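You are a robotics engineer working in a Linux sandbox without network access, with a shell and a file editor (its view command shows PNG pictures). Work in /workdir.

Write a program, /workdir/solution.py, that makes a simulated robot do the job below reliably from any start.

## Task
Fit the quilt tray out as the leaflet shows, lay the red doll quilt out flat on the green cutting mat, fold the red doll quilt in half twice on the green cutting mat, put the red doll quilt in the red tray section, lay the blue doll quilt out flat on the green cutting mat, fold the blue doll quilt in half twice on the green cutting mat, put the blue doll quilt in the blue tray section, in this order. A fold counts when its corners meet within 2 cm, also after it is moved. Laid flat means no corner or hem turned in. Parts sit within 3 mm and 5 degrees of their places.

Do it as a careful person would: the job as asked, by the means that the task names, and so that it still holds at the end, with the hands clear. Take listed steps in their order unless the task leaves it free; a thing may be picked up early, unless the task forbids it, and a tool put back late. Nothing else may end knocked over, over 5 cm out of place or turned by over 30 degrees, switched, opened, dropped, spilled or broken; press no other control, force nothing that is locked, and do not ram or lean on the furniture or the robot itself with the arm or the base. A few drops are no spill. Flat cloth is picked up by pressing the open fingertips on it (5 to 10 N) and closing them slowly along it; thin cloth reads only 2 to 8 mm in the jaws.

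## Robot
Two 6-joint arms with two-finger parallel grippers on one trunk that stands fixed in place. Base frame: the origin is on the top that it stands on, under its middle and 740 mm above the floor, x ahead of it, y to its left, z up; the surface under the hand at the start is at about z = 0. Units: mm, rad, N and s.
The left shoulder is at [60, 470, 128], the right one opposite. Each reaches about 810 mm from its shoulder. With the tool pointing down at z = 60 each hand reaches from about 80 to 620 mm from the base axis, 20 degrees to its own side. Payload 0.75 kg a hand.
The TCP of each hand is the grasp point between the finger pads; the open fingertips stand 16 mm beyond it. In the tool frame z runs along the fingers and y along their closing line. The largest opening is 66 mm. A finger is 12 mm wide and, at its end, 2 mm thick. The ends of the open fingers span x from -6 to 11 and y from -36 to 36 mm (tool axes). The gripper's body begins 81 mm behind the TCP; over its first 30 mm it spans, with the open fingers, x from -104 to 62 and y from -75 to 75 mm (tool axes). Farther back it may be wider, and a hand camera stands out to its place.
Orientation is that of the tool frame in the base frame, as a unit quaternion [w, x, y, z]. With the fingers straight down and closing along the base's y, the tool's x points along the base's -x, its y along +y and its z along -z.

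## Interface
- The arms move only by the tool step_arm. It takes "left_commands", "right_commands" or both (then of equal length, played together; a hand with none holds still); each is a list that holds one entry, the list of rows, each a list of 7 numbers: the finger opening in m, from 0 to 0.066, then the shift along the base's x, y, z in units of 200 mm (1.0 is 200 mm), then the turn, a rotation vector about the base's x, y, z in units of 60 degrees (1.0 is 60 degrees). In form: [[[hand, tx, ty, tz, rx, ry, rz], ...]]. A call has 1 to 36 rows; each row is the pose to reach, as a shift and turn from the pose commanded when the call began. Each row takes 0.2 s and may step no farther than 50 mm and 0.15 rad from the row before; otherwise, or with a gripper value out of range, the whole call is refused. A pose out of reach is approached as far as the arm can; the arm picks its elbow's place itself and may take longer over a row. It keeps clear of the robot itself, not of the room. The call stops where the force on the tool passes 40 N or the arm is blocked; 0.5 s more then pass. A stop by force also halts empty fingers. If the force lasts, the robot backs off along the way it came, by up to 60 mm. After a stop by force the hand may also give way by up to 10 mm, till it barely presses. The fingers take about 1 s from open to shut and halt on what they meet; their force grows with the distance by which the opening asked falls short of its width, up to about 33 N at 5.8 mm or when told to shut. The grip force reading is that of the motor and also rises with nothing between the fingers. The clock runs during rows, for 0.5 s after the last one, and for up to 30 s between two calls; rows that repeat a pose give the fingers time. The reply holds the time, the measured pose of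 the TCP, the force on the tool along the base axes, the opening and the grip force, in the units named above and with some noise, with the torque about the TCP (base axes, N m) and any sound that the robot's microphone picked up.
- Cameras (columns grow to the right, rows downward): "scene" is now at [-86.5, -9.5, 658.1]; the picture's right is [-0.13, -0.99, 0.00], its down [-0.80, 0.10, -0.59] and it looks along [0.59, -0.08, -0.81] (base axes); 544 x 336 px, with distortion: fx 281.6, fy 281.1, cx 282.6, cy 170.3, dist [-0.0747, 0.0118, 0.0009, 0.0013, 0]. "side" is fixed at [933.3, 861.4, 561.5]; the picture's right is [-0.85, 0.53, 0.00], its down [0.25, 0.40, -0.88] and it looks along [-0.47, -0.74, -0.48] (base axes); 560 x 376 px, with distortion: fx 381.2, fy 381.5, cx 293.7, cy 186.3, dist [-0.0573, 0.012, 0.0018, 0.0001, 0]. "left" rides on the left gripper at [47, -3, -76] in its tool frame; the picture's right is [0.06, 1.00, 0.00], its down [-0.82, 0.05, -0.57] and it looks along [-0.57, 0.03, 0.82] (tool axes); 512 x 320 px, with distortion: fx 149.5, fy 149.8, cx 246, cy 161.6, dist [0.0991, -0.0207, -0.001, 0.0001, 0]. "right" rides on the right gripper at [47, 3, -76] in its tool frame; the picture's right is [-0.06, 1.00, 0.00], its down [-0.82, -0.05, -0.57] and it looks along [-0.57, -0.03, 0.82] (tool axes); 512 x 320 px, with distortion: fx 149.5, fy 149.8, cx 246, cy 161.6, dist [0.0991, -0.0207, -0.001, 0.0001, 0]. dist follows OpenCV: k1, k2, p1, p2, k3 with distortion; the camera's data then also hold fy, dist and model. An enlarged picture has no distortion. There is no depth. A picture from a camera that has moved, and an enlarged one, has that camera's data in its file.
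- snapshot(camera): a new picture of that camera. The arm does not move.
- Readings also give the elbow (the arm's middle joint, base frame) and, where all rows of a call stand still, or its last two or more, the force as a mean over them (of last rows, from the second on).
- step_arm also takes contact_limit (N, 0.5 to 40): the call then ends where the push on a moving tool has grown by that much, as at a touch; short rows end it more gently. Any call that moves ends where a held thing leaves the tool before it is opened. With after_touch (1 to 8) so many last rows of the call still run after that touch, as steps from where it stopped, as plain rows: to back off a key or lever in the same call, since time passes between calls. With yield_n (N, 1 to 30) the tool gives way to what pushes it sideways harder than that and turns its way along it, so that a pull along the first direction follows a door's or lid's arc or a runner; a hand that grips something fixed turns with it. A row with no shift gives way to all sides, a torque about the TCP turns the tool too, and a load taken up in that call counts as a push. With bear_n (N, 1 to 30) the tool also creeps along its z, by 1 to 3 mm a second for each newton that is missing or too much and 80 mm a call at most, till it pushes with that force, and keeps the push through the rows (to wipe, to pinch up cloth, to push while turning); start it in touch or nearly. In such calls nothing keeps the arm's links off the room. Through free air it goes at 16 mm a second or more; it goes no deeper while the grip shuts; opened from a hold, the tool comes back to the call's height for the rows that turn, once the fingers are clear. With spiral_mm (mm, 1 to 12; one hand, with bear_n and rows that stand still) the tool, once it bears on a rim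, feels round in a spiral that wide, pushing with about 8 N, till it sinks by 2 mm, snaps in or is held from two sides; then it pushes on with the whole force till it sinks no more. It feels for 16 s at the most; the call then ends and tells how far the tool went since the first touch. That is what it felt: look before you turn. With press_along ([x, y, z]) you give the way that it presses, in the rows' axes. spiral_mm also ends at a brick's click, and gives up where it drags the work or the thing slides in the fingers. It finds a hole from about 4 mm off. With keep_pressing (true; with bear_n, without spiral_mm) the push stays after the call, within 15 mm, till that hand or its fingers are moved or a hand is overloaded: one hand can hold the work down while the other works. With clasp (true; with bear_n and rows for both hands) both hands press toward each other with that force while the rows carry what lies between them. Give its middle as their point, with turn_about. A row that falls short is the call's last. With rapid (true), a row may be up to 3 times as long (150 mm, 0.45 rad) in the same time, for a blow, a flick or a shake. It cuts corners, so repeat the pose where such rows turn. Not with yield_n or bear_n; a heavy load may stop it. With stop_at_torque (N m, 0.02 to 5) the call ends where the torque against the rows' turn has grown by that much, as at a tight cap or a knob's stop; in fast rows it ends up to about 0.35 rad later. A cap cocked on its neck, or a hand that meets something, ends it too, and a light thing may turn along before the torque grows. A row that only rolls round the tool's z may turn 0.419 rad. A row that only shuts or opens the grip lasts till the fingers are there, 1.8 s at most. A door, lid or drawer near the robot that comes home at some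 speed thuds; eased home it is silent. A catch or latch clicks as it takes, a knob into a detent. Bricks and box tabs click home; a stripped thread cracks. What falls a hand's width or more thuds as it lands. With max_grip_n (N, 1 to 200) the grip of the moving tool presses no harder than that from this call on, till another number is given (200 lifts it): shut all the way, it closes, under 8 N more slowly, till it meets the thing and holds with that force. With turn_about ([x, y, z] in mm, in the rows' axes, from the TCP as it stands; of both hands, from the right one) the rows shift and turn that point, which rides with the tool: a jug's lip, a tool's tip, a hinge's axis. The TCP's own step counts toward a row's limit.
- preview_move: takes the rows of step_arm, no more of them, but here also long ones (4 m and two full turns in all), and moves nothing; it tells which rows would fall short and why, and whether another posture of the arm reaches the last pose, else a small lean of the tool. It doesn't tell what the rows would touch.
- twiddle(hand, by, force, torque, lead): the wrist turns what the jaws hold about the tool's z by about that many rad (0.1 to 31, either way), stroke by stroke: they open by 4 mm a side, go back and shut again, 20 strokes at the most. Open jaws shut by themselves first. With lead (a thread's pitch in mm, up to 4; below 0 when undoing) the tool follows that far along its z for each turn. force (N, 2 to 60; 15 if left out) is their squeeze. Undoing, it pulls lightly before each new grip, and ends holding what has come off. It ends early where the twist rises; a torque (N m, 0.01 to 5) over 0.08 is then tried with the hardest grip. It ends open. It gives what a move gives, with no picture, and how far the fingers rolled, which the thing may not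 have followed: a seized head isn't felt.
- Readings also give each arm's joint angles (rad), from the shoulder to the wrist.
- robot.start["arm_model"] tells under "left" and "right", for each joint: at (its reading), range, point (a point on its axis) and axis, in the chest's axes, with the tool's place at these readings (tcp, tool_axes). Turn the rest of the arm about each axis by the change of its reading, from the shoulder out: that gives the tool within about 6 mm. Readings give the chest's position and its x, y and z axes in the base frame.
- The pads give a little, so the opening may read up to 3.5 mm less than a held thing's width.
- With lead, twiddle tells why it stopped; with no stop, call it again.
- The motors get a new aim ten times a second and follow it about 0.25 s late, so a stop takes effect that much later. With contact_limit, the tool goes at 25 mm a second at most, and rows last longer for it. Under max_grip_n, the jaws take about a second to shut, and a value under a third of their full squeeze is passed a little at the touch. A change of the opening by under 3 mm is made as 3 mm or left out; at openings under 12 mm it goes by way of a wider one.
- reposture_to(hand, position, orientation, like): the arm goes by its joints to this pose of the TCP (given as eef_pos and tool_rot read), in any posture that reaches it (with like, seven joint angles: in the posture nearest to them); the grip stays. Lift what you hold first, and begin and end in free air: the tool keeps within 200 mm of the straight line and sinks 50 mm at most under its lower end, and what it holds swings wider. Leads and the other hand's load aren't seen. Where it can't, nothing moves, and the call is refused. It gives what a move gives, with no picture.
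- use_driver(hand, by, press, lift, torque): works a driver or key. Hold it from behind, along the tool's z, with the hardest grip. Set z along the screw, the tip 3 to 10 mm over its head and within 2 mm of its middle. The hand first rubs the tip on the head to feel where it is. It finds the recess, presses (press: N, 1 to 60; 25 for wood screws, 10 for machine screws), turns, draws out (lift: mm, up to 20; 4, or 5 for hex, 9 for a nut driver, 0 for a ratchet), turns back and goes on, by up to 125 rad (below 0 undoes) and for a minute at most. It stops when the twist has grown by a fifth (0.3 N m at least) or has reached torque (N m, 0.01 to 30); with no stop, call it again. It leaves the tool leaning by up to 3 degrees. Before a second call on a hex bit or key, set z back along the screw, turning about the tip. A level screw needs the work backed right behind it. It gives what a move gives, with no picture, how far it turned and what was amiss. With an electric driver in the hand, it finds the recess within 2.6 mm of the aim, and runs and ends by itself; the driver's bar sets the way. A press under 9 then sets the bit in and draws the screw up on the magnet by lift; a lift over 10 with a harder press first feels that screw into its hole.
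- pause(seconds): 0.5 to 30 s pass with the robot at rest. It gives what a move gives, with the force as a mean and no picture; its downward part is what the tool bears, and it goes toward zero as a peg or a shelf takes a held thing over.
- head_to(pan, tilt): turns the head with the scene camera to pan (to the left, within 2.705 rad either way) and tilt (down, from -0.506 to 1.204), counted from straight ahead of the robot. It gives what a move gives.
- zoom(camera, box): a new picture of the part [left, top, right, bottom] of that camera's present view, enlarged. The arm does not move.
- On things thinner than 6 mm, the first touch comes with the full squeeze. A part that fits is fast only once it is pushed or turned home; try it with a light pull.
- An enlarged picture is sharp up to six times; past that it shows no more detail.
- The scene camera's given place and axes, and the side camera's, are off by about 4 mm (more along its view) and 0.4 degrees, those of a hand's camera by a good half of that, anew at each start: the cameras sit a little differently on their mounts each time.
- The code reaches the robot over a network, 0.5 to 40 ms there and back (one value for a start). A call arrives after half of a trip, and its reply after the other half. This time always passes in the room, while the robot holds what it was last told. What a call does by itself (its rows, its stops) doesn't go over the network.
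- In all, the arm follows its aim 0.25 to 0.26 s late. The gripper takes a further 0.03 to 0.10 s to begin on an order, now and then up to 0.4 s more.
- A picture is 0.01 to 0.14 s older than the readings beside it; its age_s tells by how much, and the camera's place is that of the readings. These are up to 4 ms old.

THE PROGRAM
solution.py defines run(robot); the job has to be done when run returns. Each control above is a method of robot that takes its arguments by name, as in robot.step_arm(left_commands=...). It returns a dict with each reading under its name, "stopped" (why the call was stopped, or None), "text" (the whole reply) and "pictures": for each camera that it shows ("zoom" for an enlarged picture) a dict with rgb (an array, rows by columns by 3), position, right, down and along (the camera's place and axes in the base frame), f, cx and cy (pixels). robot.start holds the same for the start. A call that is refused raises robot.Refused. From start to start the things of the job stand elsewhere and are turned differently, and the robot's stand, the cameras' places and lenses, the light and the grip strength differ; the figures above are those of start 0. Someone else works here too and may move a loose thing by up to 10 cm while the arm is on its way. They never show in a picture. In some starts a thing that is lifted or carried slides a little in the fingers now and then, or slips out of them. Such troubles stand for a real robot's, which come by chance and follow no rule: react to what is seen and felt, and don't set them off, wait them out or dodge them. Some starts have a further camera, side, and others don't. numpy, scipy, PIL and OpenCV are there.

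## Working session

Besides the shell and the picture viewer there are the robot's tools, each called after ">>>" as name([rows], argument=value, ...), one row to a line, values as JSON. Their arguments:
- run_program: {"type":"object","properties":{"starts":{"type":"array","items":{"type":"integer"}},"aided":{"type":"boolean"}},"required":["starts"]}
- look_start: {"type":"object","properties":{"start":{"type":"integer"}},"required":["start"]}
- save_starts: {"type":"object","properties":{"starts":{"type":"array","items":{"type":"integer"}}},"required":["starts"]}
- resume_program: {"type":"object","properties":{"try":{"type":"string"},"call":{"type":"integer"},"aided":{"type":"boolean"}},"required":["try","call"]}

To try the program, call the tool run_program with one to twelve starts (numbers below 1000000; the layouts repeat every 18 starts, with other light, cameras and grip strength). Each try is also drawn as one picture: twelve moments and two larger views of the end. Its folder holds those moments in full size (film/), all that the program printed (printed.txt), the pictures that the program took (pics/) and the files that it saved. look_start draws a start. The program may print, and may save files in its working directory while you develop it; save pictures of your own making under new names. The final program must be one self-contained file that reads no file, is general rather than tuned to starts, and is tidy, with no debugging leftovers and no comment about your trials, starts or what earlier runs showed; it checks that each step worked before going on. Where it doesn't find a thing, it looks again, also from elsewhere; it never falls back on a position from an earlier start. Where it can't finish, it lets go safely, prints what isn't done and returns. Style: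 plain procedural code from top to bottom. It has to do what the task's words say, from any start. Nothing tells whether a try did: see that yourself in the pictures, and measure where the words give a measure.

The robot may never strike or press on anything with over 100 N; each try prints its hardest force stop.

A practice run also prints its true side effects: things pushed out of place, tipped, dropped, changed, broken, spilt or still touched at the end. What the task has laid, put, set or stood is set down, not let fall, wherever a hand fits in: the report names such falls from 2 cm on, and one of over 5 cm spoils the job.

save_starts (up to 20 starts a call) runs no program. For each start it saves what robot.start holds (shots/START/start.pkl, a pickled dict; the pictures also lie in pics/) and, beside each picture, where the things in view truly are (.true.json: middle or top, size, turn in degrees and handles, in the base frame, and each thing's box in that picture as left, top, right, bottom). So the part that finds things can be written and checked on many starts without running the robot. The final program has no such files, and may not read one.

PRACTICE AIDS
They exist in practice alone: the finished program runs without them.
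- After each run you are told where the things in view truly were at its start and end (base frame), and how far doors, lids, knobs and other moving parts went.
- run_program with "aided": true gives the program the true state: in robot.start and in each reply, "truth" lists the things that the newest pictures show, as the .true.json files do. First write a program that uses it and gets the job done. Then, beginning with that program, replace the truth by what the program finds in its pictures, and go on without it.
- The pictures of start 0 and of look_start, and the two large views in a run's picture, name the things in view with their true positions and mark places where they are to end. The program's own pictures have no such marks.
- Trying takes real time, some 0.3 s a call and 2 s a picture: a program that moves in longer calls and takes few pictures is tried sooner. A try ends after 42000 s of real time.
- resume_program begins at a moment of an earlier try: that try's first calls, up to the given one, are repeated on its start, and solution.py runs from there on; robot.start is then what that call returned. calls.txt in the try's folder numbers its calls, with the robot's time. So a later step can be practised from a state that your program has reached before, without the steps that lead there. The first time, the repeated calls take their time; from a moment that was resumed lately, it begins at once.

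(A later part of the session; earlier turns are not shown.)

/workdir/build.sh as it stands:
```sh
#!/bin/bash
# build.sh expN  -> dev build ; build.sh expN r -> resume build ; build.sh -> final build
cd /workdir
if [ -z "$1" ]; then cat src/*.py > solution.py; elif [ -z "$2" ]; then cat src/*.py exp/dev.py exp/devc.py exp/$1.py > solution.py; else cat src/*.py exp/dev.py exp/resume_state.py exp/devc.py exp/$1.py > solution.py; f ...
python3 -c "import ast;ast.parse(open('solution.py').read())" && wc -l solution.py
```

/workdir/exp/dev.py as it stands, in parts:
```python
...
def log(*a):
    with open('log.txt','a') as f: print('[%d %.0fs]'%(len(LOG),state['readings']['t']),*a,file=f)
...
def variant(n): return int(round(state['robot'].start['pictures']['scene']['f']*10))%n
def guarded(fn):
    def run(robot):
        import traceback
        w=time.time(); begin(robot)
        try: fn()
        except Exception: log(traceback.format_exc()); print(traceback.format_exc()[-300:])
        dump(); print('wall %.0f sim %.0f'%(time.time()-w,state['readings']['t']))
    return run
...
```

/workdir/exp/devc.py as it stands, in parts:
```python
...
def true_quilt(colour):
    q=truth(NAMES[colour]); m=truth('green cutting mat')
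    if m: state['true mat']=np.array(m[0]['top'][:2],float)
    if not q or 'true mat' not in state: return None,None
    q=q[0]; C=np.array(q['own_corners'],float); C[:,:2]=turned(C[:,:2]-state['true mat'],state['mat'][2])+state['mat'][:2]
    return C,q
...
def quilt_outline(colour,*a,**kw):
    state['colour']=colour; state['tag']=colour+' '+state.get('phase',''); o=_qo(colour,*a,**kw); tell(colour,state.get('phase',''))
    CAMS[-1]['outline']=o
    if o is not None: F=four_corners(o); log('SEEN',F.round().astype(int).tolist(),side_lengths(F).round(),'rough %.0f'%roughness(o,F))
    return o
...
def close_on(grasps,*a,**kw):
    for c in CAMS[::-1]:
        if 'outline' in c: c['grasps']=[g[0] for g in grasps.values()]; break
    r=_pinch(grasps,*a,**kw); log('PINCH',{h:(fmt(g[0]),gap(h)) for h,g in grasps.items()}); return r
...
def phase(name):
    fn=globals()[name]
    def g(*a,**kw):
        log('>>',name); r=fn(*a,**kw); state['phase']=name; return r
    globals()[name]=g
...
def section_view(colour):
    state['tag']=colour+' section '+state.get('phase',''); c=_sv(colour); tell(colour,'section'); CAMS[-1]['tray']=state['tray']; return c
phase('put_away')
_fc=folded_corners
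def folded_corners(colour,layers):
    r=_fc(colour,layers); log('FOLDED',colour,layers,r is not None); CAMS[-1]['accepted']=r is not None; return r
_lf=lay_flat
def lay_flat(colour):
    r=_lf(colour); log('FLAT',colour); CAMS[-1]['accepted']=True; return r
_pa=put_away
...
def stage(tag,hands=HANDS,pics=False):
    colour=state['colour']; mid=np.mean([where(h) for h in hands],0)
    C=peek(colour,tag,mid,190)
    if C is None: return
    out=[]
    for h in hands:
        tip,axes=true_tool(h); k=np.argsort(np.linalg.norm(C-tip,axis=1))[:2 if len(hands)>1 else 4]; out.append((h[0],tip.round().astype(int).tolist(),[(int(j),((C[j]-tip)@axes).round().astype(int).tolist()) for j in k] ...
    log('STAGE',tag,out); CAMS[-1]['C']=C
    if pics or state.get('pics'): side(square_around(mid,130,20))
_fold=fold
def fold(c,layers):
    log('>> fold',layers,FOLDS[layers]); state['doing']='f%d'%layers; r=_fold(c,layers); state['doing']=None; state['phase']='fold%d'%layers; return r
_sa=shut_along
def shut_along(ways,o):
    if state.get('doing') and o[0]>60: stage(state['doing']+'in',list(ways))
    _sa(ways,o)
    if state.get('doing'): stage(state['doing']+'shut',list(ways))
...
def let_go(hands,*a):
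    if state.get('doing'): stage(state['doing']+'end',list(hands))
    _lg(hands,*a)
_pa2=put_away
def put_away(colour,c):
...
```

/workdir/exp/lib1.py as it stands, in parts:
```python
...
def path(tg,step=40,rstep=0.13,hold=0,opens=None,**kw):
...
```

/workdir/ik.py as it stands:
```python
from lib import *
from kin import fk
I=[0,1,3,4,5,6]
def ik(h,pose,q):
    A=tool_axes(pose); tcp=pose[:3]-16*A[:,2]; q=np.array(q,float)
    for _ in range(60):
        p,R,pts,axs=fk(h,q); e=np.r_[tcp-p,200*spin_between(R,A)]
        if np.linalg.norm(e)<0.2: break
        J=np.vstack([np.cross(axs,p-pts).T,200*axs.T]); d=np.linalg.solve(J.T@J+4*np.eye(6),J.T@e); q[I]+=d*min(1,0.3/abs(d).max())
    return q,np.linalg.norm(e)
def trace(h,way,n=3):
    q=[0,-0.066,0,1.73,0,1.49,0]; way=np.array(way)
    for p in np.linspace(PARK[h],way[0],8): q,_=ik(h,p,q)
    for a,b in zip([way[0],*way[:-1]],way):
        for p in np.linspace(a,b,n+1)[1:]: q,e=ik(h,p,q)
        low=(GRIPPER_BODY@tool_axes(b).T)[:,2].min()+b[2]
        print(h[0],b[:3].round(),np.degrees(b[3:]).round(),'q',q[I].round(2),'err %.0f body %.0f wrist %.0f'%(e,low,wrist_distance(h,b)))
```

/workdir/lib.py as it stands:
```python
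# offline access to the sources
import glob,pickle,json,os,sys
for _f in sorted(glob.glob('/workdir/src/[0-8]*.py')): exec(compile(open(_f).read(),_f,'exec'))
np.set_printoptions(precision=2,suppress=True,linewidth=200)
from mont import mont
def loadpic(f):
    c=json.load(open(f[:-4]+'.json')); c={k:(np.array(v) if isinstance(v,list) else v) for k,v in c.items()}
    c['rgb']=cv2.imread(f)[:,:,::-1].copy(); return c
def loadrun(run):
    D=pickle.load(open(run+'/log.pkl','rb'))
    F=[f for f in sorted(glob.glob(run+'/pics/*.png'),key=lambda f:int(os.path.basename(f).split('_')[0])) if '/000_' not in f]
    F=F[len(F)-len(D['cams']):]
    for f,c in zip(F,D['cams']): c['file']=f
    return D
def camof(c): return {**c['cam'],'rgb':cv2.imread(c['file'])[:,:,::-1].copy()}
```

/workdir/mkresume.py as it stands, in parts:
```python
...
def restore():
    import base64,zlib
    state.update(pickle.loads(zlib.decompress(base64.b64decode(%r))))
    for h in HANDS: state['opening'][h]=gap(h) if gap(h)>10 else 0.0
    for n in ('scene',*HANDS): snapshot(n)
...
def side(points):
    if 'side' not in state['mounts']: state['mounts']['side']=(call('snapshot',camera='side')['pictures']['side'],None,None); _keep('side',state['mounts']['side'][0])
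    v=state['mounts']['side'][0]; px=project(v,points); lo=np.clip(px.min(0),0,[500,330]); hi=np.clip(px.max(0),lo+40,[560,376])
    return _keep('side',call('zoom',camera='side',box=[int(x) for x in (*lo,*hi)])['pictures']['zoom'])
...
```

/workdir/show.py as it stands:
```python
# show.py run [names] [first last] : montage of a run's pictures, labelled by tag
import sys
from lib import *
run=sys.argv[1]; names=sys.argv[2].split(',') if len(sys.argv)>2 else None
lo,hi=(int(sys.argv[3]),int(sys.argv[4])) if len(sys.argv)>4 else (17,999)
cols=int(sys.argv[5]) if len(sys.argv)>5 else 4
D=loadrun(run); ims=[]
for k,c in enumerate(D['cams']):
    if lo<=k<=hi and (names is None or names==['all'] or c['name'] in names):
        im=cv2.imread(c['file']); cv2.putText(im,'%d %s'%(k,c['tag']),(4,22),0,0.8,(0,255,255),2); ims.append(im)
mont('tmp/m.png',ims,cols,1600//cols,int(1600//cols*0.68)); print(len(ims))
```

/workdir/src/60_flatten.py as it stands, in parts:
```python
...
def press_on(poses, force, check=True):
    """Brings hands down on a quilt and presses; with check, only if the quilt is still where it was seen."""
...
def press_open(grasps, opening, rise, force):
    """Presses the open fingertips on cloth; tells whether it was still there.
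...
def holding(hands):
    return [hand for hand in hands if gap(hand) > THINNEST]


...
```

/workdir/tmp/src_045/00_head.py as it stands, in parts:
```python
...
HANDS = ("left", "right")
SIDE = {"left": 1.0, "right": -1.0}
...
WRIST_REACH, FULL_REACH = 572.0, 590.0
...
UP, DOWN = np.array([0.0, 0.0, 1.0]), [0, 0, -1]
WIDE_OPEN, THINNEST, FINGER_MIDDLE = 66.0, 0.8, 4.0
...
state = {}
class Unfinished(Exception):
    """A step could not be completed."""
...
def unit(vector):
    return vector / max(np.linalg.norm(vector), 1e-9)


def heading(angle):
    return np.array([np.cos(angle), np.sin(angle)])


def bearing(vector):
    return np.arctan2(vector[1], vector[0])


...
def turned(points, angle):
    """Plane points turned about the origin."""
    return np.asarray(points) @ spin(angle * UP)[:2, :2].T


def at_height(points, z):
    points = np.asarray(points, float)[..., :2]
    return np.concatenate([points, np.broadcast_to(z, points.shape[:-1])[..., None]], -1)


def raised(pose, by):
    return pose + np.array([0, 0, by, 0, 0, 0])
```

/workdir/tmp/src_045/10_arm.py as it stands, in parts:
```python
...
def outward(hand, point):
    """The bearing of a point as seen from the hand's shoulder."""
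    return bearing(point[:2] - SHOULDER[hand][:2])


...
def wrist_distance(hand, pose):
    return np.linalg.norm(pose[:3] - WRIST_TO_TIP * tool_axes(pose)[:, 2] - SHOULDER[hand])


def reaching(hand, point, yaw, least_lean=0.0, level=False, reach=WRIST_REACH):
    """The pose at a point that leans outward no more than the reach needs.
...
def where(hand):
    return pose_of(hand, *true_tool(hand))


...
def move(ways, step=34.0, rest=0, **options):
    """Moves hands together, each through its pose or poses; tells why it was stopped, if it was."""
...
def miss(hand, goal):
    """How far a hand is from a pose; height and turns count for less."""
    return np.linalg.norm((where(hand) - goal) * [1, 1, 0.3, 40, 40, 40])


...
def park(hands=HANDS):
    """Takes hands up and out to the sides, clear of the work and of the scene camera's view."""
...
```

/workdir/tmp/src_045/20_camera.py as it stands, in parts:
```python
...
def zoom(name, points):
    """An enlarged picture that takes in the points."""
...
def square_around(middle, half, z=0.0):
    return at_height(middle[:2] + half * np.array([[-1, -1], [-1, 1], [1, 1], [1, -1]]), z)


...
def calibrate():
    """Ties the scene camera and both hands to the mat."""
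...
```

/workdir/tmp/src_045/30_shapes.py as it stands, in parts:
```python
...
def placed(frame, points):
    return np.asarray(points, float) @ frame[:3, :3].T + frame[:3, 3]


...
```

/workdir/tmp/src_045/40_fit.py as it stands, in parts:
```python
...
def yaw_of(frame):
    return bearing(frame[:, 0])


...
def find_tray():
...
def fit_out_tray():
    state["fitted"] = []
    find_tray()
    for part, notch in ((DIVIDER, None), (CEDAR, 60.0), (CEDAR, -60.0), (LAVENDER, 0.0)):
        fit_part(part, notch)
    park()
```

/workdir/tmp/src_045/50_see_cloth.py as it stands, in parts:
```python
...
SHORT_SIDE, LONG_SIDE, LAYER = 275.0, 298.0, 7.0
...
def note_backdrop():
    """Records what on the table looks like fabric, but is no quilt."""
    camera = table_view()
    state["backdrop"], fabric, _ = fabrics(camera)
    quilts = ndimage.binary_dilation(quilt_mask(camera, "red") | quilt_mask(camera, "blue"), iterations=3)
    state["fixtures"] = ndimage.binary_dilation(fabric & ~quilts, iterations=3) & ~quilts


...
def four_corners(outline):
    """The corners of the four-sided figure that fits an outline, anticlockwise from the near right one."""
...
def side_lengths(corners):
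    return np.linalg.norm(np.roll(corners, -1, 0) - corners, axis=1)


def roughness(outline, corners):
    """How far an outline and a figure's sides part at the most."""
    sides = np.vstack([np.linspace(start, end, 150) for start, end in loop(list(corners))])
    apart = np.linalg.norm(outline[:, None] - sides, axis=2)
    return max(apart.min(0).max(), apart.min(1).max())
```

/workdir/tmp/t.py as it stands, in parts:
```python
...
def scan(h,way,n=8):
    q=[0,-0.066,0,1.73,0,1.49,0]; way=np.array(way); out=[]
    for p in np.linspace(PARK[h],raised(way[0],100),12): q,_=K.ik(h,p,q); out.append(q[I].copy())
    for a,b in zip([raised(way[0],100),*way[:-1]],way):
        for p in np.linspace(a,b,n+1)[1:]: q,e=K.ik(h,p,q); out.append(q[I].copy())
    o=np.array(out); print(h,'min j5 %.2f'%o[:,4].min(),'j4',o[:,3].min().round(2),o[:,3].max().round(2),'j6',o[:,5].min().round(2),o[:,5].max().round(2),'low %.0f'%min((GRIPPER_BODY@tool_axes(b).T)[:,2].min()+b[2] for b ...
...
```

```bash
cd /workdir; mkdir -p tmp/src_046; cp src/* tmp/src_046/; cat > src/70_fold.py <<'E'

# ---------------------------------------------------------------- folding

# The way over of a half: share of the way, height as a share of it; for a page also the hands' turn and lean.
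ARC = ((0.03, 0.09, 0.35, 0.6), (0.12, 0.22, 0.8, 0.95), (0.3, 0.35, 1.35, 1.1), (0.5, 0.39, 1.85, 1.0),
       (0.7, 0.33, 2.3, 0.8), (0.88, 0.19, 2.75, 0.62), (0.97, 0.08, 3.03, 0.54), (1, 0, np.pi, 0.5))
PAGE = {"bite": 28.0, "rise": 0.0, "press": 7.0, "inset": 24.0, "beyond": 3.0, "pull": 5.0}
END = {"bite": 25.0, "rise": 10.0, "press": 4.5, "inset": 60.0, "short": 28.0, "tilt": 0.35}
STRIP_BEARING = 0.61


def axes_of(corners):
    """The ways from a quilt's near edge to its far one, and from its right edge to its left one."""
    near_right, far_right, far_left, near_left = corners
    away = unit(far_right + far_left - near_right - near_left)
    return away, turned(away, np.pi / 2)


def lay_over(ways):
    """Takes hands that hold cloth along ways, slowly at the end, and lets go; tells whether they kept hold."""
    stopped = len(holding(ways)) < len(ways) or move({hand: [*way[:-1], raised(way[-1], 9)] for hand, way in ways.items()}, step=20)
    if not stopped:
        move({hand: way[-1] for hand, way in ways.items()}, step=4, rest=1)
    kept = not stopped and len(holding(ways)) == len(ways)
    let_go(list(ways), 28.0)
    return kept


def fold_like_page(corners):
    """Takes a flat quilt by its sides at the far corners and turns that half over toward the robot."""
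    (away, leftward), ways = axes_of(corners), {}
    far, near = dict(zip(HANDS, corners[[2, 1]])), dict(zip(HANDS, corners[[3, 0]]))
    inward = {hand: -SIDE[hand] * leftward for hand in HANDS}
    grasps = {hand: (np.r_[far[hand] + PAGE["bite"] * inward[hand] - PAGE["inset"] * away, 0, bearing(away), 0, 0], inward[hand])
              for hand in HANDS}
    if not press_open(grasps, PAGE["bite"] + 12, PAGE["rise"], PAGE["press"]):
        return False
    close_on(grasps, PAGE["bite"] + 12, PAGE["rise"])
    for hand in HANDS:
        start, off = where(hand)[:3], state["landed"][hand][:2]
        end = at_height(near[hand] + (PAGE["bite"] - PAGE["pull"]) * inward[hand] + off
                        + (PAGE["inset"] - PAGE["beyond"] - 2 * off @ away) * away, 14.0)
        ways[hand] = [np.r_[start + share * (end - start) + height * np.linalg.norm(end - start) * UP,
                            bearing(away) - SIDE[hand] * turn, lean * inward[hand]] for share, height, turn, lean in ARC]
    return lay_over(ways)


def tilted(point, away, tilt, reach=WRIST_REACH):
    """The left hand's pose that closes along a way and tilts along it; it leans aside as its reach needs."""
    for aside in np.arange(0, 0.9, 0.03):
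        pose = np.r_[point, bearing(away) - np.pi / 2, tilt * away + aside * turned(away, -np.pi / 2)]
        if wrist_distance("left", pose) < reach:
            break
    return pose


def fold_by_end(corners):
    """Scoops up the far end of the once folded quilt and lays it on the near end."""
    away, leftward = axes_of(corners)
    tip = corners[2] - END["inset"] * leftward - END["bite"] * away
    scoop = tilted(at_height(tip, 0), away, -0.45)
    grasps = {"left": (scoop + np.r_[0, 0, 0, 0, 0.45 * away], -away)}
    if not press_open(grasps, END["bite"] + 15, END["rise"], END["press"]):
        return False
    close_on(grasps, END["bite"] + 15, END["rise"])
    start, off = where("left")[:3], state["landed"]["left"][:2]
    end = at_height(corners[3] - END["inset"] * leftward + off + (END["short"] - 2 * off @ away) * away, 27.0)
    return lay_over({"left": [tilted(start + share * (end - start) + height * np.linalg.norm(end - start) * UP, away,
                                     np.interp(share, (0, 0.3, 1), (-0.45, 0, END["tilt"]))) for share, height, _, _ in ARC]})


def slide(points, yaw, height, middle, goal, turn):
    """Presses hands on a quilt at points and slides it over the mat: its middle to a goal, turning on the way."""
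    def poses(share, heights):
        return {hand: reaching(hand, at_height(middle + share * (goal - middle) + turned(point - middle, share * turn),
                                               heights[hand]), yaw + share * turn, reach=578)
                for hand, point in points.items()}

    state["opening"].update({hand: 80.0 / len(points) - 20 * (len(points) == 1) for hand in points})
    if press_on(poses(0, {hand: height for hand in points}), 4.0):
        stations = [poses(share, {hand: where(hand)[2] for hand in points}) for share in np.linspace(0, 1, 9)[1:]]
        move({hand: [poses[hand] for poses in stations] for hand in points}, step=12, rest=1, bear_n=4.0, press_along=DOWN)
        move({hand: raised(where(hand), 50) for hand in points}, step=15)


def turn_strip(corners):
    """Turns the once folded quilt so that the left hand reaches both its ends well."""
    away, leftward = axes_of(corners)
    points = {"left": corners[3] - 55 * leftward + 42 * away, "right": corners[0] + 55 * leftward + 65 * away}
    slide(points, bearing(leftward), 8.0, corners.mean(0), state["mat"][:2] + [-22, 46], STRIP_BEARING - bearing(leftward))


def folded_corners(colour, layers, away=0.0):
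    """The corners of a neatly folded quilt's outline, or None; from the first to the second is about that bearing."""
    outline = quilt_outline(colour, 8 + 4 * layers)
    if outline is None:
        return None
    corners = turned(four_corners(turned(outline, -away)), away)
    depth, width = side_lengths(corners).reshape(2, 2).mean(0)
    least, most = (SHORT_SIDE - 12, LONG_SIDE + 24) if layers == 2 else (125, 178)
    neat = 118 < min(depth, width) < 168 and least < max(depth, width) < most and roughness(outline, corners) < 18
    return corners if neat else None


# ---------------------------------------------------------------- putting a quilt away

SECTION = {"red": -102.0, "blue": 102.0}
SHOVEL = {"lean": 1.03, "depth": 40.0, "held down at": 86.0, "shut lean": 0.85}
# The way in over the tray's left wall: distance from the tray's middle line, height and lean.
WAY_IN = ((137, 240, 0.5), (124, 178, 0.5), (92, 150, 0.55), (58, 118, 0.6), (27, 82, 0.6), (0, 50, 0.58),
          (-24, 30, 0.55), (-38, 22, 0.52))


def turn_to_right_hand(corners):
    """Slides the twice folded quilt so that its open end faces the right shoulder; gives the bearing from there."""
    (away, _), middle, goal = axes_of(corners), corners.mean(0), state["mat"][:2] + [-46, 96]
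    slide({"left": middle}, bearing(-away), 22.0, middle, goal, outward("right", goal) - bearing(away))
    return outward("right", goal)


def shovelling(tip, inward, opening, lean):
    """The pose whose lower fingertip is at a point, with the hand leaning along its closing line."""
    return np.r_[tip + opening / 2 * np.r_[inward * np.cos(lean), np.sin(lean)], bearing(inward) - np.pi / 2, inward * lean]


def shovel(edge, inward):
    """Slides the right hand's lower finger under an edge that is held down, and shuts the fingers on it."""
    state["opening"]["right"] = WIDE_OPEN
    start = shovelling(at_height(edge - 14 * inward, -4), inward, WIDE_OPEN, SHOVEL["lean"])
    press_on({"right": start}, 1.5, check=False)
    tip = at_height(edge + SHOVEL["depth"] * inward, where("right")[2] - start[2] - 4)
    goal = shovelling(tip, inward, WIDE_OPEN, SHOVEL["lean"])
    for _ in range(3):
        short = (goal - where("right"))[:2] @ inward
        if short > 3:
            move({"right": where("right") + np.r_[short * inward, 0, 0, 0, 0]}, step=4, rest=1)
    lag, openings = where("right") - goal, np.r_[np.linspace(WIDE_OPEN, 0, 12), 0]
    shut_along({"right": [lag + shovelling(tip + (WIDE_OPEN - opening) / 11 * UP, inward, opening,
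                                           np.interp(opening, (0, WIDE_OPEN), (SHOVEL["shut lean"], SHOVEL["lean"])))
                          for opening in openings]}, openings)


def clamp_open_end(corners):
    """Holds the folded quilt down with the left hand and takes all its layers with the right one."""
    away, _ = axes_of(corners)
    edge = corners[[0, 3]].mean(0)
    state["opening"]["left"] = 40.0
    if not press_on({"left": np.r_[edge + SHOVEL["held down at"] * away, 24, bearing(-away), -0.35 * away]}, 4.0):
        return False
    shovel(edge, away)
    move({"left": raised(where("left"), 60)}, step=15)
    park(["left"])
    return bool(holding(["right"]))


def section_view(colour):
    park()
    return zoom("scene", square_around(placed(state["tray"], [SECTION[colour], 0, 0]), 150, 25.0))


def put_away(colour, corners):
    """Lifts a folded quilt by its open end and draws it into its section."""
    away, leftward = axes_of(corners)
    if clamp_open_end(corners):
        now = where("right")
        along = SECTION[colour] - (now[:2] - corners.mean(0)) @ leftward
        move({"right": [np.r_[now[:2] + ahead * away, z, now[3], lean * away]
                        for ahead, z, lean in ((5, 40, 0.8), (20, 100, 0.6), (30, 160, 0.5), (10, 240, 0.5))]}, step=20)
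    for _ in range(4):
        if not holding(["right"]):
            let_go(["right"], WIDE_OPEN)
            return False
        find_tray()
        tray = state["tray"]
        way = [np.r_[placed(tray, [along, across, z]), yaw_of(tray), lean * tray[:2, 1]] for across, z, lean in WAY_IN]
        if miss("right", way[0]) < 12:
            break
        move({"right": way[0]}, step=20, rest=3)
    move({"right": way[1:]}, step=14, rest=1)
    let_go(["right"], 30.0)
    return True
E
cat > src/90_main.py <<'E'


# ---------------------------------------------------------------- the job

def fold_and_stow(colour):
    """Lays a quilt out flat, folds it twice and puts it away; tells whether every step came out well."""
    if not fold_like_page(lay_flat(colour)) or (corners := folded_corners(colour, 2)) is None:
        return False
    turn_strip(corners)
    if (corners := folded_corners(colour, 2, STRIP_BEARING)) is None or not fold_by_end(corners):
        return False
    if (corners := folded_corners(colour, 4, STRIP_BEARING)) is None:
        return False
    if (corners := folded_corners(colour, 4, turn_to_right_hand(corners))) is None:
        return False
    section_view(colour)
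    if not put_away(colour, corners):
        return False
    section_view(colour)
    return True


def do_job():
    calibrate()
    fit_out_tray()
    note_backdrop()
    state["tried"] = {"red": [], "blue": []}
    for colour in ("red", "blue"):
        if not any(fold_and_stow(colour) for _ in range(4)):
            raise Unfinished(f"the {colour} quilt could not be folded and put away")
E
python3 - <<'E'
import re
s=open('/workdir/exp/devc.py').read()
a=s.index("_fold=fold\n"); b=s.index("_sa=shut_along")
s=s[:a]+'''def doing(name,short,params):
    fn=globals()[name]
    def g(*a,**kw):
        log('>>',name,params); state['doing']=short; state.setdefault('used',[]).append((len(CAMS),short,dict(params))); r=fn(*a,**kw); state['doing']=None; state['phase']=name; log('<<',name,r); return r
    globals()[name]=g
doing('fold_like_page','f1',PAGE); doing('fold_by_end','f2',END); doing('put_away','pa',SHOVEL); phase('turn_to_right_hand')
'''+s[b:]
a=s.index("_pa2=put_away"); s=s[:a]
s=s.replace("def folded_corners(colour,layers):\n    r=_fc(colour,layers)","def folded_corners(colour,layers,*a):\n    r=_fc(colour,layers,*a); CAMS[-1]['corners']=r")
s=s.replace("r=_lf(colour); log('FLAT',colour);","r=_lf(colour); log('FLAT',colour); CAMS[-1]['corners']=r;")
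s=s.replace("log('STAGE',tag,out); CAMS[-1]['C']=C","log('STAGE',tag,out); CAMS[-1]['C']=C; CAMS[-1]['stage']=tag")
s=s.replace("phase('put_away')\n","")
s=s.replace("CAMS[-1]['outline']=o","CAMS[-1]['outline']=o; CAMS[-1]['C']=true_quilt(colour)[0]")
s=s.replace("CAMS[-1]['tray']=state['tray'];","CAMS[-1]['tray']=state['tray']; CAMS[-1]['C']=true_quilt(colour)[0];")
open('/workdir/exp/devc.py','w').write(s)
E
cat > exp/i2.py <<'E'
def main():
    restore(); state['pics']=True; state['colour']='red'
    turn_strip(folded_corners('red',2))
    fold_by_end(folded_corners('red',2,STRIP_BEARING)); c=folded_corners('red',4,STRIP_BEARING); side(square_around(c.mean(0),110,10))
    c=folded_corners('red',4,turn_to_right_hand(c))
    put_away('red',c); section_view('red'); side(square_around(placed(state['tray'],[-102,0,0]),140,30))
run=guarded(main)
E
cat > tmp/t2.py <<'E'
import sys; sys.path.insert(0,'/workdir')
from ik import *
import ik as K
exec(open('/workdir/tmp/t.py').read().split('def page')[0].split('import ik as K')[1])
for my in (0,-50):
    away=heading(STRIP_BEARING); lw=turned(away,np.pi/2); c=np.array([358,my+46])
    start=at_height(c+124*away+10*lw,4); end=at_height(c-121*away+10*lw,27)
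    way=[tilted(start,away,-0.45)]+[tilted(start+s*(end-start)+h*245*UP,away,np.interp(s,(0,0.3,1),(-0.45,0,0.35))) for s,h,_,_ in ARC]
    scan('left',way); print([round(float(-w[4:]@lw),2) for w in way])
    g=np.array([334,my+96]); b=outward('right',g); inw=heading(b); e=g-75*inw
    scan('right',[shovelling(at_height(e-14*inw,0),inw,66,1.03),shovelling(at_height(e+40*inw,0),inw,66,1.03)]); print(e,np.degrees(b))
    scan('left',[reaching('left',at_height(c-75*away,20),STRIP_BEARING-np.pi),reaching('left',at_height(g,20),b-np.pi),np.r_[e+86*inw,24,b-np.pi,-0.35*inw]])
E
./build.sh i2 r; python3 tmp/t2.py
```

```text
1851 solution.py
left min j5 1.45 j4 -0.33 0.42 j6 -0.48 0.42 low 59 wrist 558
[0.0, 0.0, 0.0, 0.0, -0.0, -0.0, -0.0, -0.0, -0.0]
right min j5 -0.35 j4 -0.02 0.49 j6 -0.11 1.59 low 14 wrist 426
[301.32  28.49] 64.16842513352009
left min j5 0.96 j4 -0.0 0.41 j6 -1.48 -0.11 low 94 wrist 534
left min j5 1.42 j4 -0.39 0.46 j6 -0.43 0.47 low 53 wrist 572
[0.09, 0.09, 0.06, 0.06, 0.09, 0.12, 0.15, 0.15, 0.15]
right min j5 0.06 j4 -0.0 3.14 j6 -1.57 1.01 low 14 wrist 381
[298.83 -20.24] 62.03135145541806
left min j5 1.02 j4 -0.0 0.39 j6 -1.41 -0.09 low 94 wrist 570
```

```bash
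cd /workdir; python3 - <<'E'
s=open('src/70_fold.py').read()
a=s.index("def turn_to_right_hand"); b=s.index("def shovelling")
s=s[:a]+'''def make_room(corners):
    """Slides the twice folded quilt to where the right hand can come at its open end."""
    away, middle = axes_of(corners)[0], corners.mean(0)
    slide({"left": middle}, bearing(-away), 22.0, middle, state["mat"][:2] + [-20, 72], STRIP_BEARING - bearing(away))


'''+s[b:]
open('src/70_fold.py','w').write(s)
s=open('src/90_main.py').read()
s=s.replace("    if (corners := folded_corners(colour, 4, turn_to_right_hand(corners))) is None:","    make_room(corners)\n    if (corners := folded_corners(colour, 4, STRIP_BEARING)) is None:")
open('src/90_main.py','w').write(s)
s=open('exp/devc.py').read().replace('turn_to_right_hand','make_room'); open('exp/devc.py','w').write(s)
s=open('exp/i2.py').read().replace("c=folded_corners('red',4,turn_to_right_hand(c))","make_room(c); c=folded_corners('red',4,STRIP_BEARING)"); open('exp/i2.py','w').write(s)
s=open('tmp/t2.py').read().replace("g=np.array([334,my+96]); b=outward('right',g);","g=np.array([360,my+72]); b=STRIP_BEARING;")
s=s.replace("scan('right',[shovelling(at_height(e-14*inw,0),inw,66,1.03),shovelling(at_height(e+40*inw,0),inw,66,1.03)]);","w=[shovelling(at_height(e-14*inw,0),inw,66,1.03),shovelling(at_height(e+40*inw,0),inw,66,1.03)]; scan('right',w); w+=[np.r_[e+(40+a)*inw,z,b-np.pi/2,l*inw] for a,z,l in ((0,10,.85),(5, 40, 0.8), (20, 100, 0.6), (30, 160, 0.5), (10, 240, 0.5))]; scan('right',w); [scan('right',w+[np.r_[378+s,my-365+a,z,0,0,l] for a,z,l in WAY_IN]) for s in (-102,102)];")
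open('tmp/t2.py','w').write(s)
E
./build.sh i2 r; python3 tmp/t2.py
```

```text
1851 solution.py
left min j5 1.45 j4 -0.33 0.42 j6 -0.48 0.42 low 59 wrist 558
[0.0, 0.0, 0.0, 0.0, -0.0, -0.0, -0.0, -0.0, -0.0]
right min j5 0.55 j4 -1.77 0.06 j6 -0.11 3.82 low 14 wrist 446
right min j5 0.49 j4 -1.77 0.06 j6 -0.11 3.82 low 14 wrist 590
right min j5 0.49 j4 -1.77 0.71 j6 -0.63 3.82 low 14 wrist 590
right min j5 0.49 j4 -1.77 0.66 j6 -0.4 3.82 low 14 wrist 590
[298.53  29.03] 34.95042550298022
left min j5 1.21 j4 -0.0 0.36 j6 -1.89 -0.11 low 94 wrist 534
left min j5 1.42 j4 -0.39 0.46 j6 -0.43 0.47 low 53 wrist 572
[0.09, 0.09, 0.06, 0.06, 0.09, 0.12, 0.15, 0.15, 0.15]
right min j5 0.53 j4 -1.93 0.07 j6 -0.11 3.99 low 14 wrist 399
right min j5 0.44 j4 -1.93 0.07 j6 -0.11 3.99 low 14 wrist 551
right min j5 0.44 j4 -1.93 0.65 j6 -0.77 3.99 low 14 wrist 551
right min j5 0.44 j4 -1.93 0.63 j6 -0.48 3.99 low 14 wrist 551
[298.53 -20.97] 34.95042550298022
left min j5 1.33 j4 -0.0 0.35 j6 -1.78 -0.09 low 94 wrist 570
```

```bash
cd /workdir
python3 - <<'E'
s=open('src/70_fold.py').read()
s=s.replace('''state["mat"][:2] + [-20, 72], STRIP_BEARING - bearing(away))''','''state["mat"][:2] + [-70, 100], np.pi / 2 - bearing(away))''')
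s=s.replace("def make_room","def turn_to_right_hand").replace('"""Slides the twice folded quilt to where the right hand can come at its open end."""','"""Slides the twice folded quilt so that its open end faces right, with room there for the right hand."""')
open('src/70_fold.py','w').write(s)
s=open('src/90_main.py').read()
s=s.replace("    make_room(corners)\n    if (corners := folded_corners(colour, 4, STRIP_BEARING)) is None:","    turn_to_right_hand(corners)\n    if (corners := folded_corners(colour, 4, np.pi / 2)) is None:")
open('src/90_main.py','w').write(s)
s=open('exp/devc.py').read().replace('make_room','turn_to_right_hand'); open('exp/devc.py','w').write(s)
s=open('exp/i2.py').read().replace("make_room(c); c=folded_corners('red',4,STRIP_BEARING)","turn_to_right_hand(c); c=folded_corners('red',4,np.pi/2)"); open('exp/i2.py','w').write(s)
s=open('tmp/t2.py').read().replace("g=np.array([360,my+72]); b=STRIP_BEARING;","g=np.array([310,my+100]); b=np.pi/2;")
open('tmp/t2.py','w').write(s)
E
./build.sh i2 r; python3 tmp/t2.py
```

```text
1851 solution.py
left min j5 1.45 j4 -0.33 0.42 j6 -0.48 0.42 low 59 wrist 558
[0.0, 0.0, 0.0, 0.0, -0.0, -0.0, -0.0, -0.0, -0.0]
right min j5 0.51 j4 -0.0 1.84 j6 -0.71 0.34 low 14 wrist 444
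right min j5 0.45 j4 -0.0 1.84 j6 -0.71 1.08 low 14 wrist 590
right min j5 0.45 j4 -0.0 1.84 j6 -0.71 1.08 low 14 wrist 590
right min j5 0.45 j4 -0.0 1.84 j6 -0.71 1.08 low 14 wrist 590
[310.  25.] 90.0
left min j5 0.71 j4 -0.0 0.35 j6 -1.43 -0.11 low 94 wrist 534
left min j5 1.42 j4 -0.39 0.46 j6 -0.43 0.47 low 53 wrist 572
[0.09, 0.09, 0.06, 0.06, 0.09, 0.12, 0.15, 0.15, 0.15]
right min j5 0.58 j4 -0.0 1.86 j6 -0.81 0.27 low 14 wrist 404
right min j5 0.48 j4 -0.0 1.86 j6 -0.81 0.99 low 14 wrist 554
right min j5 0.48 j4 -0.0 1.86 j6 -0.81 0.99 low 14 wrist 554
right min j5 0.48 j4 -0.0 1.86 j6 -0.81 0.99 low 14 wrist 554
[310. -25.] 90.0
left min j5 0.75 j4 -0.0 0.3 j6 -1.39 -0.09 low 94 wrist 570
```

>>> resume_program(try="043_start2", call=103, aided=true)

```text
start 2: the program ran to its end; ended at 283 s after 67 calls; force stops 0; side effects: none; picture: runs/048_start2/film.png
truly, at the start (base frame, mm): oak quilt tray middle [382.0, -418.0, 25.0], turned -91.0 degrees; tray divider middle [291.0, -233.0, 36.0], turned 0.0 degrees; cedar block middle [421.0, -234.0, 24.0], turned 0.0 degrees; lavender block middle [481.0, -234.0, 24.0], turned 0.0 degrees; cedar block middle [541.0, -234.0, 24.0], turned 0.0 degrees; red doll quilt middle [298.0, 218.0, 20.0], its own corners [[296.0, 214.0, 3.0], [377.0, 276.0, 10.0], [418.0, 149.0, 22.0], [221.0, 128.0, 3.0]], 35% lying open; green cutting mat top [380.0, -50.0, 0.0], turned -90.0 degrees; red tray section top [278.0, -416.0, 6.0], turned -91.0 degrees; blue doll quilt middle [548.0, 211.0, 22.0], its own corners [[460.0, 215.0, 3.0], [576.0, 277.0, 3.0], [668.0, 195.0, 9.0], [546.0, 214.0, 74.0]], 28% lying open; blue tray section top [486.0, -420.0, 6.0], turned -91.0 degrees; fittings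 holder middle [376.0, -233.0, 10.0], turned -90.0 degrees
truly, at the end (base frame, mm): oak quilt tray middle [382.0, -418.0, 25.0], turned -91.0 degrees; tray divider middle [291.0, -237.0, 36.0], turned 0.0 degrees; cedar block middle [421.0, -234.0, 24.0], turned 0.0 degrees; lavender block middle [481.0, -234.0, 24.0], turned 0.0 degrees; cedar block middle [541.0, -234.0, 24.0], turned 0.0 degrees; red doll quilt middle [274.0, -429.0, 19.0], its own corners [[204.0, -492.0, 23.0], [213.0, -493.0, 9.0], [221.0, -506.0, 9.0], [207.0, -503.0, 18.0]], 26% lying open; green cutting mat top [380.0, -50.0, 0.0], turned -90.0 degrees; red tray section top [278.0, -416.0, 6.0], turned -91.0 degrees; blue doll quilt middle [548.0, 211.0, 22.0], its own corners [[460.0, 215.0, 3.0], [576.0, 277.0, 3.0], [668.0, 195.0, 9.0], [546.0, 214.0, 74.0]], 28% lying open; blue tray section top [486.0, -420.0, 6.0], turned -91.0 degrees; fittings holder middle [376.0, -233.0, 10.0], turned -90.0 degrees
wall 512 sim 283
```

```bash
cd /workdir; R=$(ls -d runs/048*); grep "STAGE\|TRUE\|SEEN\|PINCH\|Trace\|Error\|stop\|reach" $R/log.txt | grep -v "TRUE red \(f2\|pa\)" | cut -c1-220; python3 show.py $R side 2 99 4
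```

```text
[4 179s] TRUE red  [[176, 117, 4], [188, -181, 7], [193, -187, 10], [175, 102, 11]] open 0.52 top 17.0
[4 179s] SEEN [[186, -192], [321, -180], [309, 118], [184, 118]] [136. 299. 125. 310.] rough 10
[12 196s] TRUE red turn_strip [[432, 128, 3], [189, -37, 7], [187, -44, 9], [420, 122, 10]] open 0.52 top 17.0
[12 196s] SEEN [[264, -148], [501, 15], [427, 126], [179, -36]] [288. 134. 296. 140.] rough 12
[18 205s] STAGE f2shut [('l', [448, 67, 5], [(0, [47, 17, -25]), (3, [55, 7, -21]), (1, [67, -247, 105]), (2, [62, -254, 106])], 4.2)]
[20 205s] PINCH {'left': ('(439.8 62.1 0.0 | -56.3 1.9 -2.9)', 4.2)}
[23 211s] STAGE f2end [('l', [233, -70, 22], [(2, [46, -24, -5]), (1, [53, -20, 1]), (0, [48, -1, -29]), (3, [52, -20, -19])], 3.8)]
[28 218s] TRUE red fold_by_end pack at [191. -36.] order [1 2 3 0] d [[-3, -9], [-11, 1], [-6, 3]] z [ 5.  9. 12. 18.] top 28.0 SPREAD 13
[28 218s] SEEN [[259, -147], [380, -70], [305, 46], [183, -36]] [143. 138. 147. 134.] rough 3
[37 235s] TRUE red turn_to_right_hand pack at [231. -22.] order [1 2 3 0] d [[6, -8], [-7, -8], [-5, -2]] z [ 5.  9. 12. 18.] top 28.0 SPREAD 13
[37 235s] SEEN [[231, -33], [358, -35], [373, 112], [235, 121]] [126. 149. 138. 153.] rough 5
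[47 254s] STAGE pain [('r', [311, 23, 33], [(1, [64, -51, -29]), (2, [63, -52, -37]), (0, [78, -42, -38]), (3, [77, -50, -41])], 65.4)]
[50 258s] STAGE pashut [('r', [298, 16, 14], [(1, [54, -33, -25]), (2, [57, -33, -40]), (0, [71, -17, -42]), (3, [71, -24, -44])], 10.6)]
[61 277s] STAGE paend [('r', [266, -452, 27], [(1, [52, -45, -6]), (2, [53, -38, -36]), (0, [70, -23, -36]), (3, [69, -30, -41])], 10.3)]
[66 283s] TRUE red section pack at [ 199. -495.] order [1 2 3 0] d [[8, -13], [-6, -10], [-9, 1]] z [ 9.  9. 18. 23.] top 38.0 SPREAD 22
8
```

View /workdir/tmp/m.png

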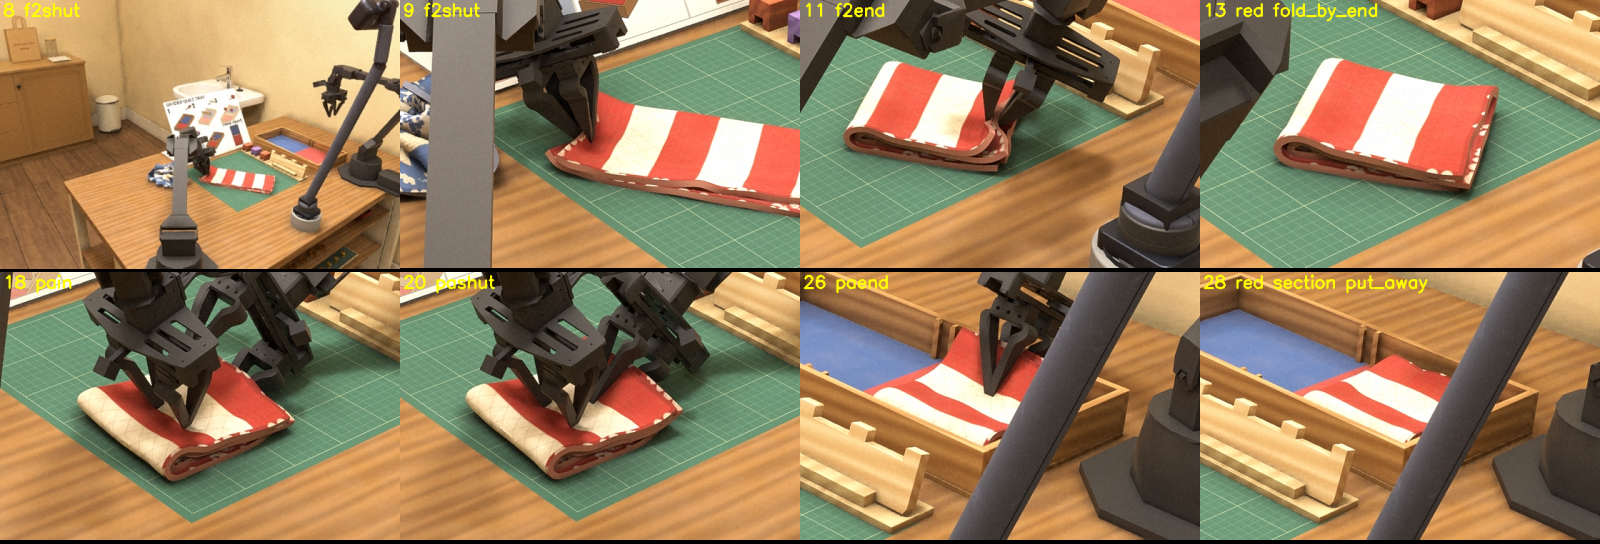

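```bash
cd /workdir
cat > exp/f5.py <<'E'
_fs=fold_and_stow
def fold_and_stow(colour):
    v=variant(4)+(colour=='blue')*3+state.setdefault('attempt',0); state['attempt']+=4
    PAGE['bite']=(28.,21.)[v%2]; PAGE['press']=(7.,4.)[v//2%2]
    return _fs(colour)
run=guarded(do_job)
E
./build.sh f5
```

```text
1836 solution.py
```

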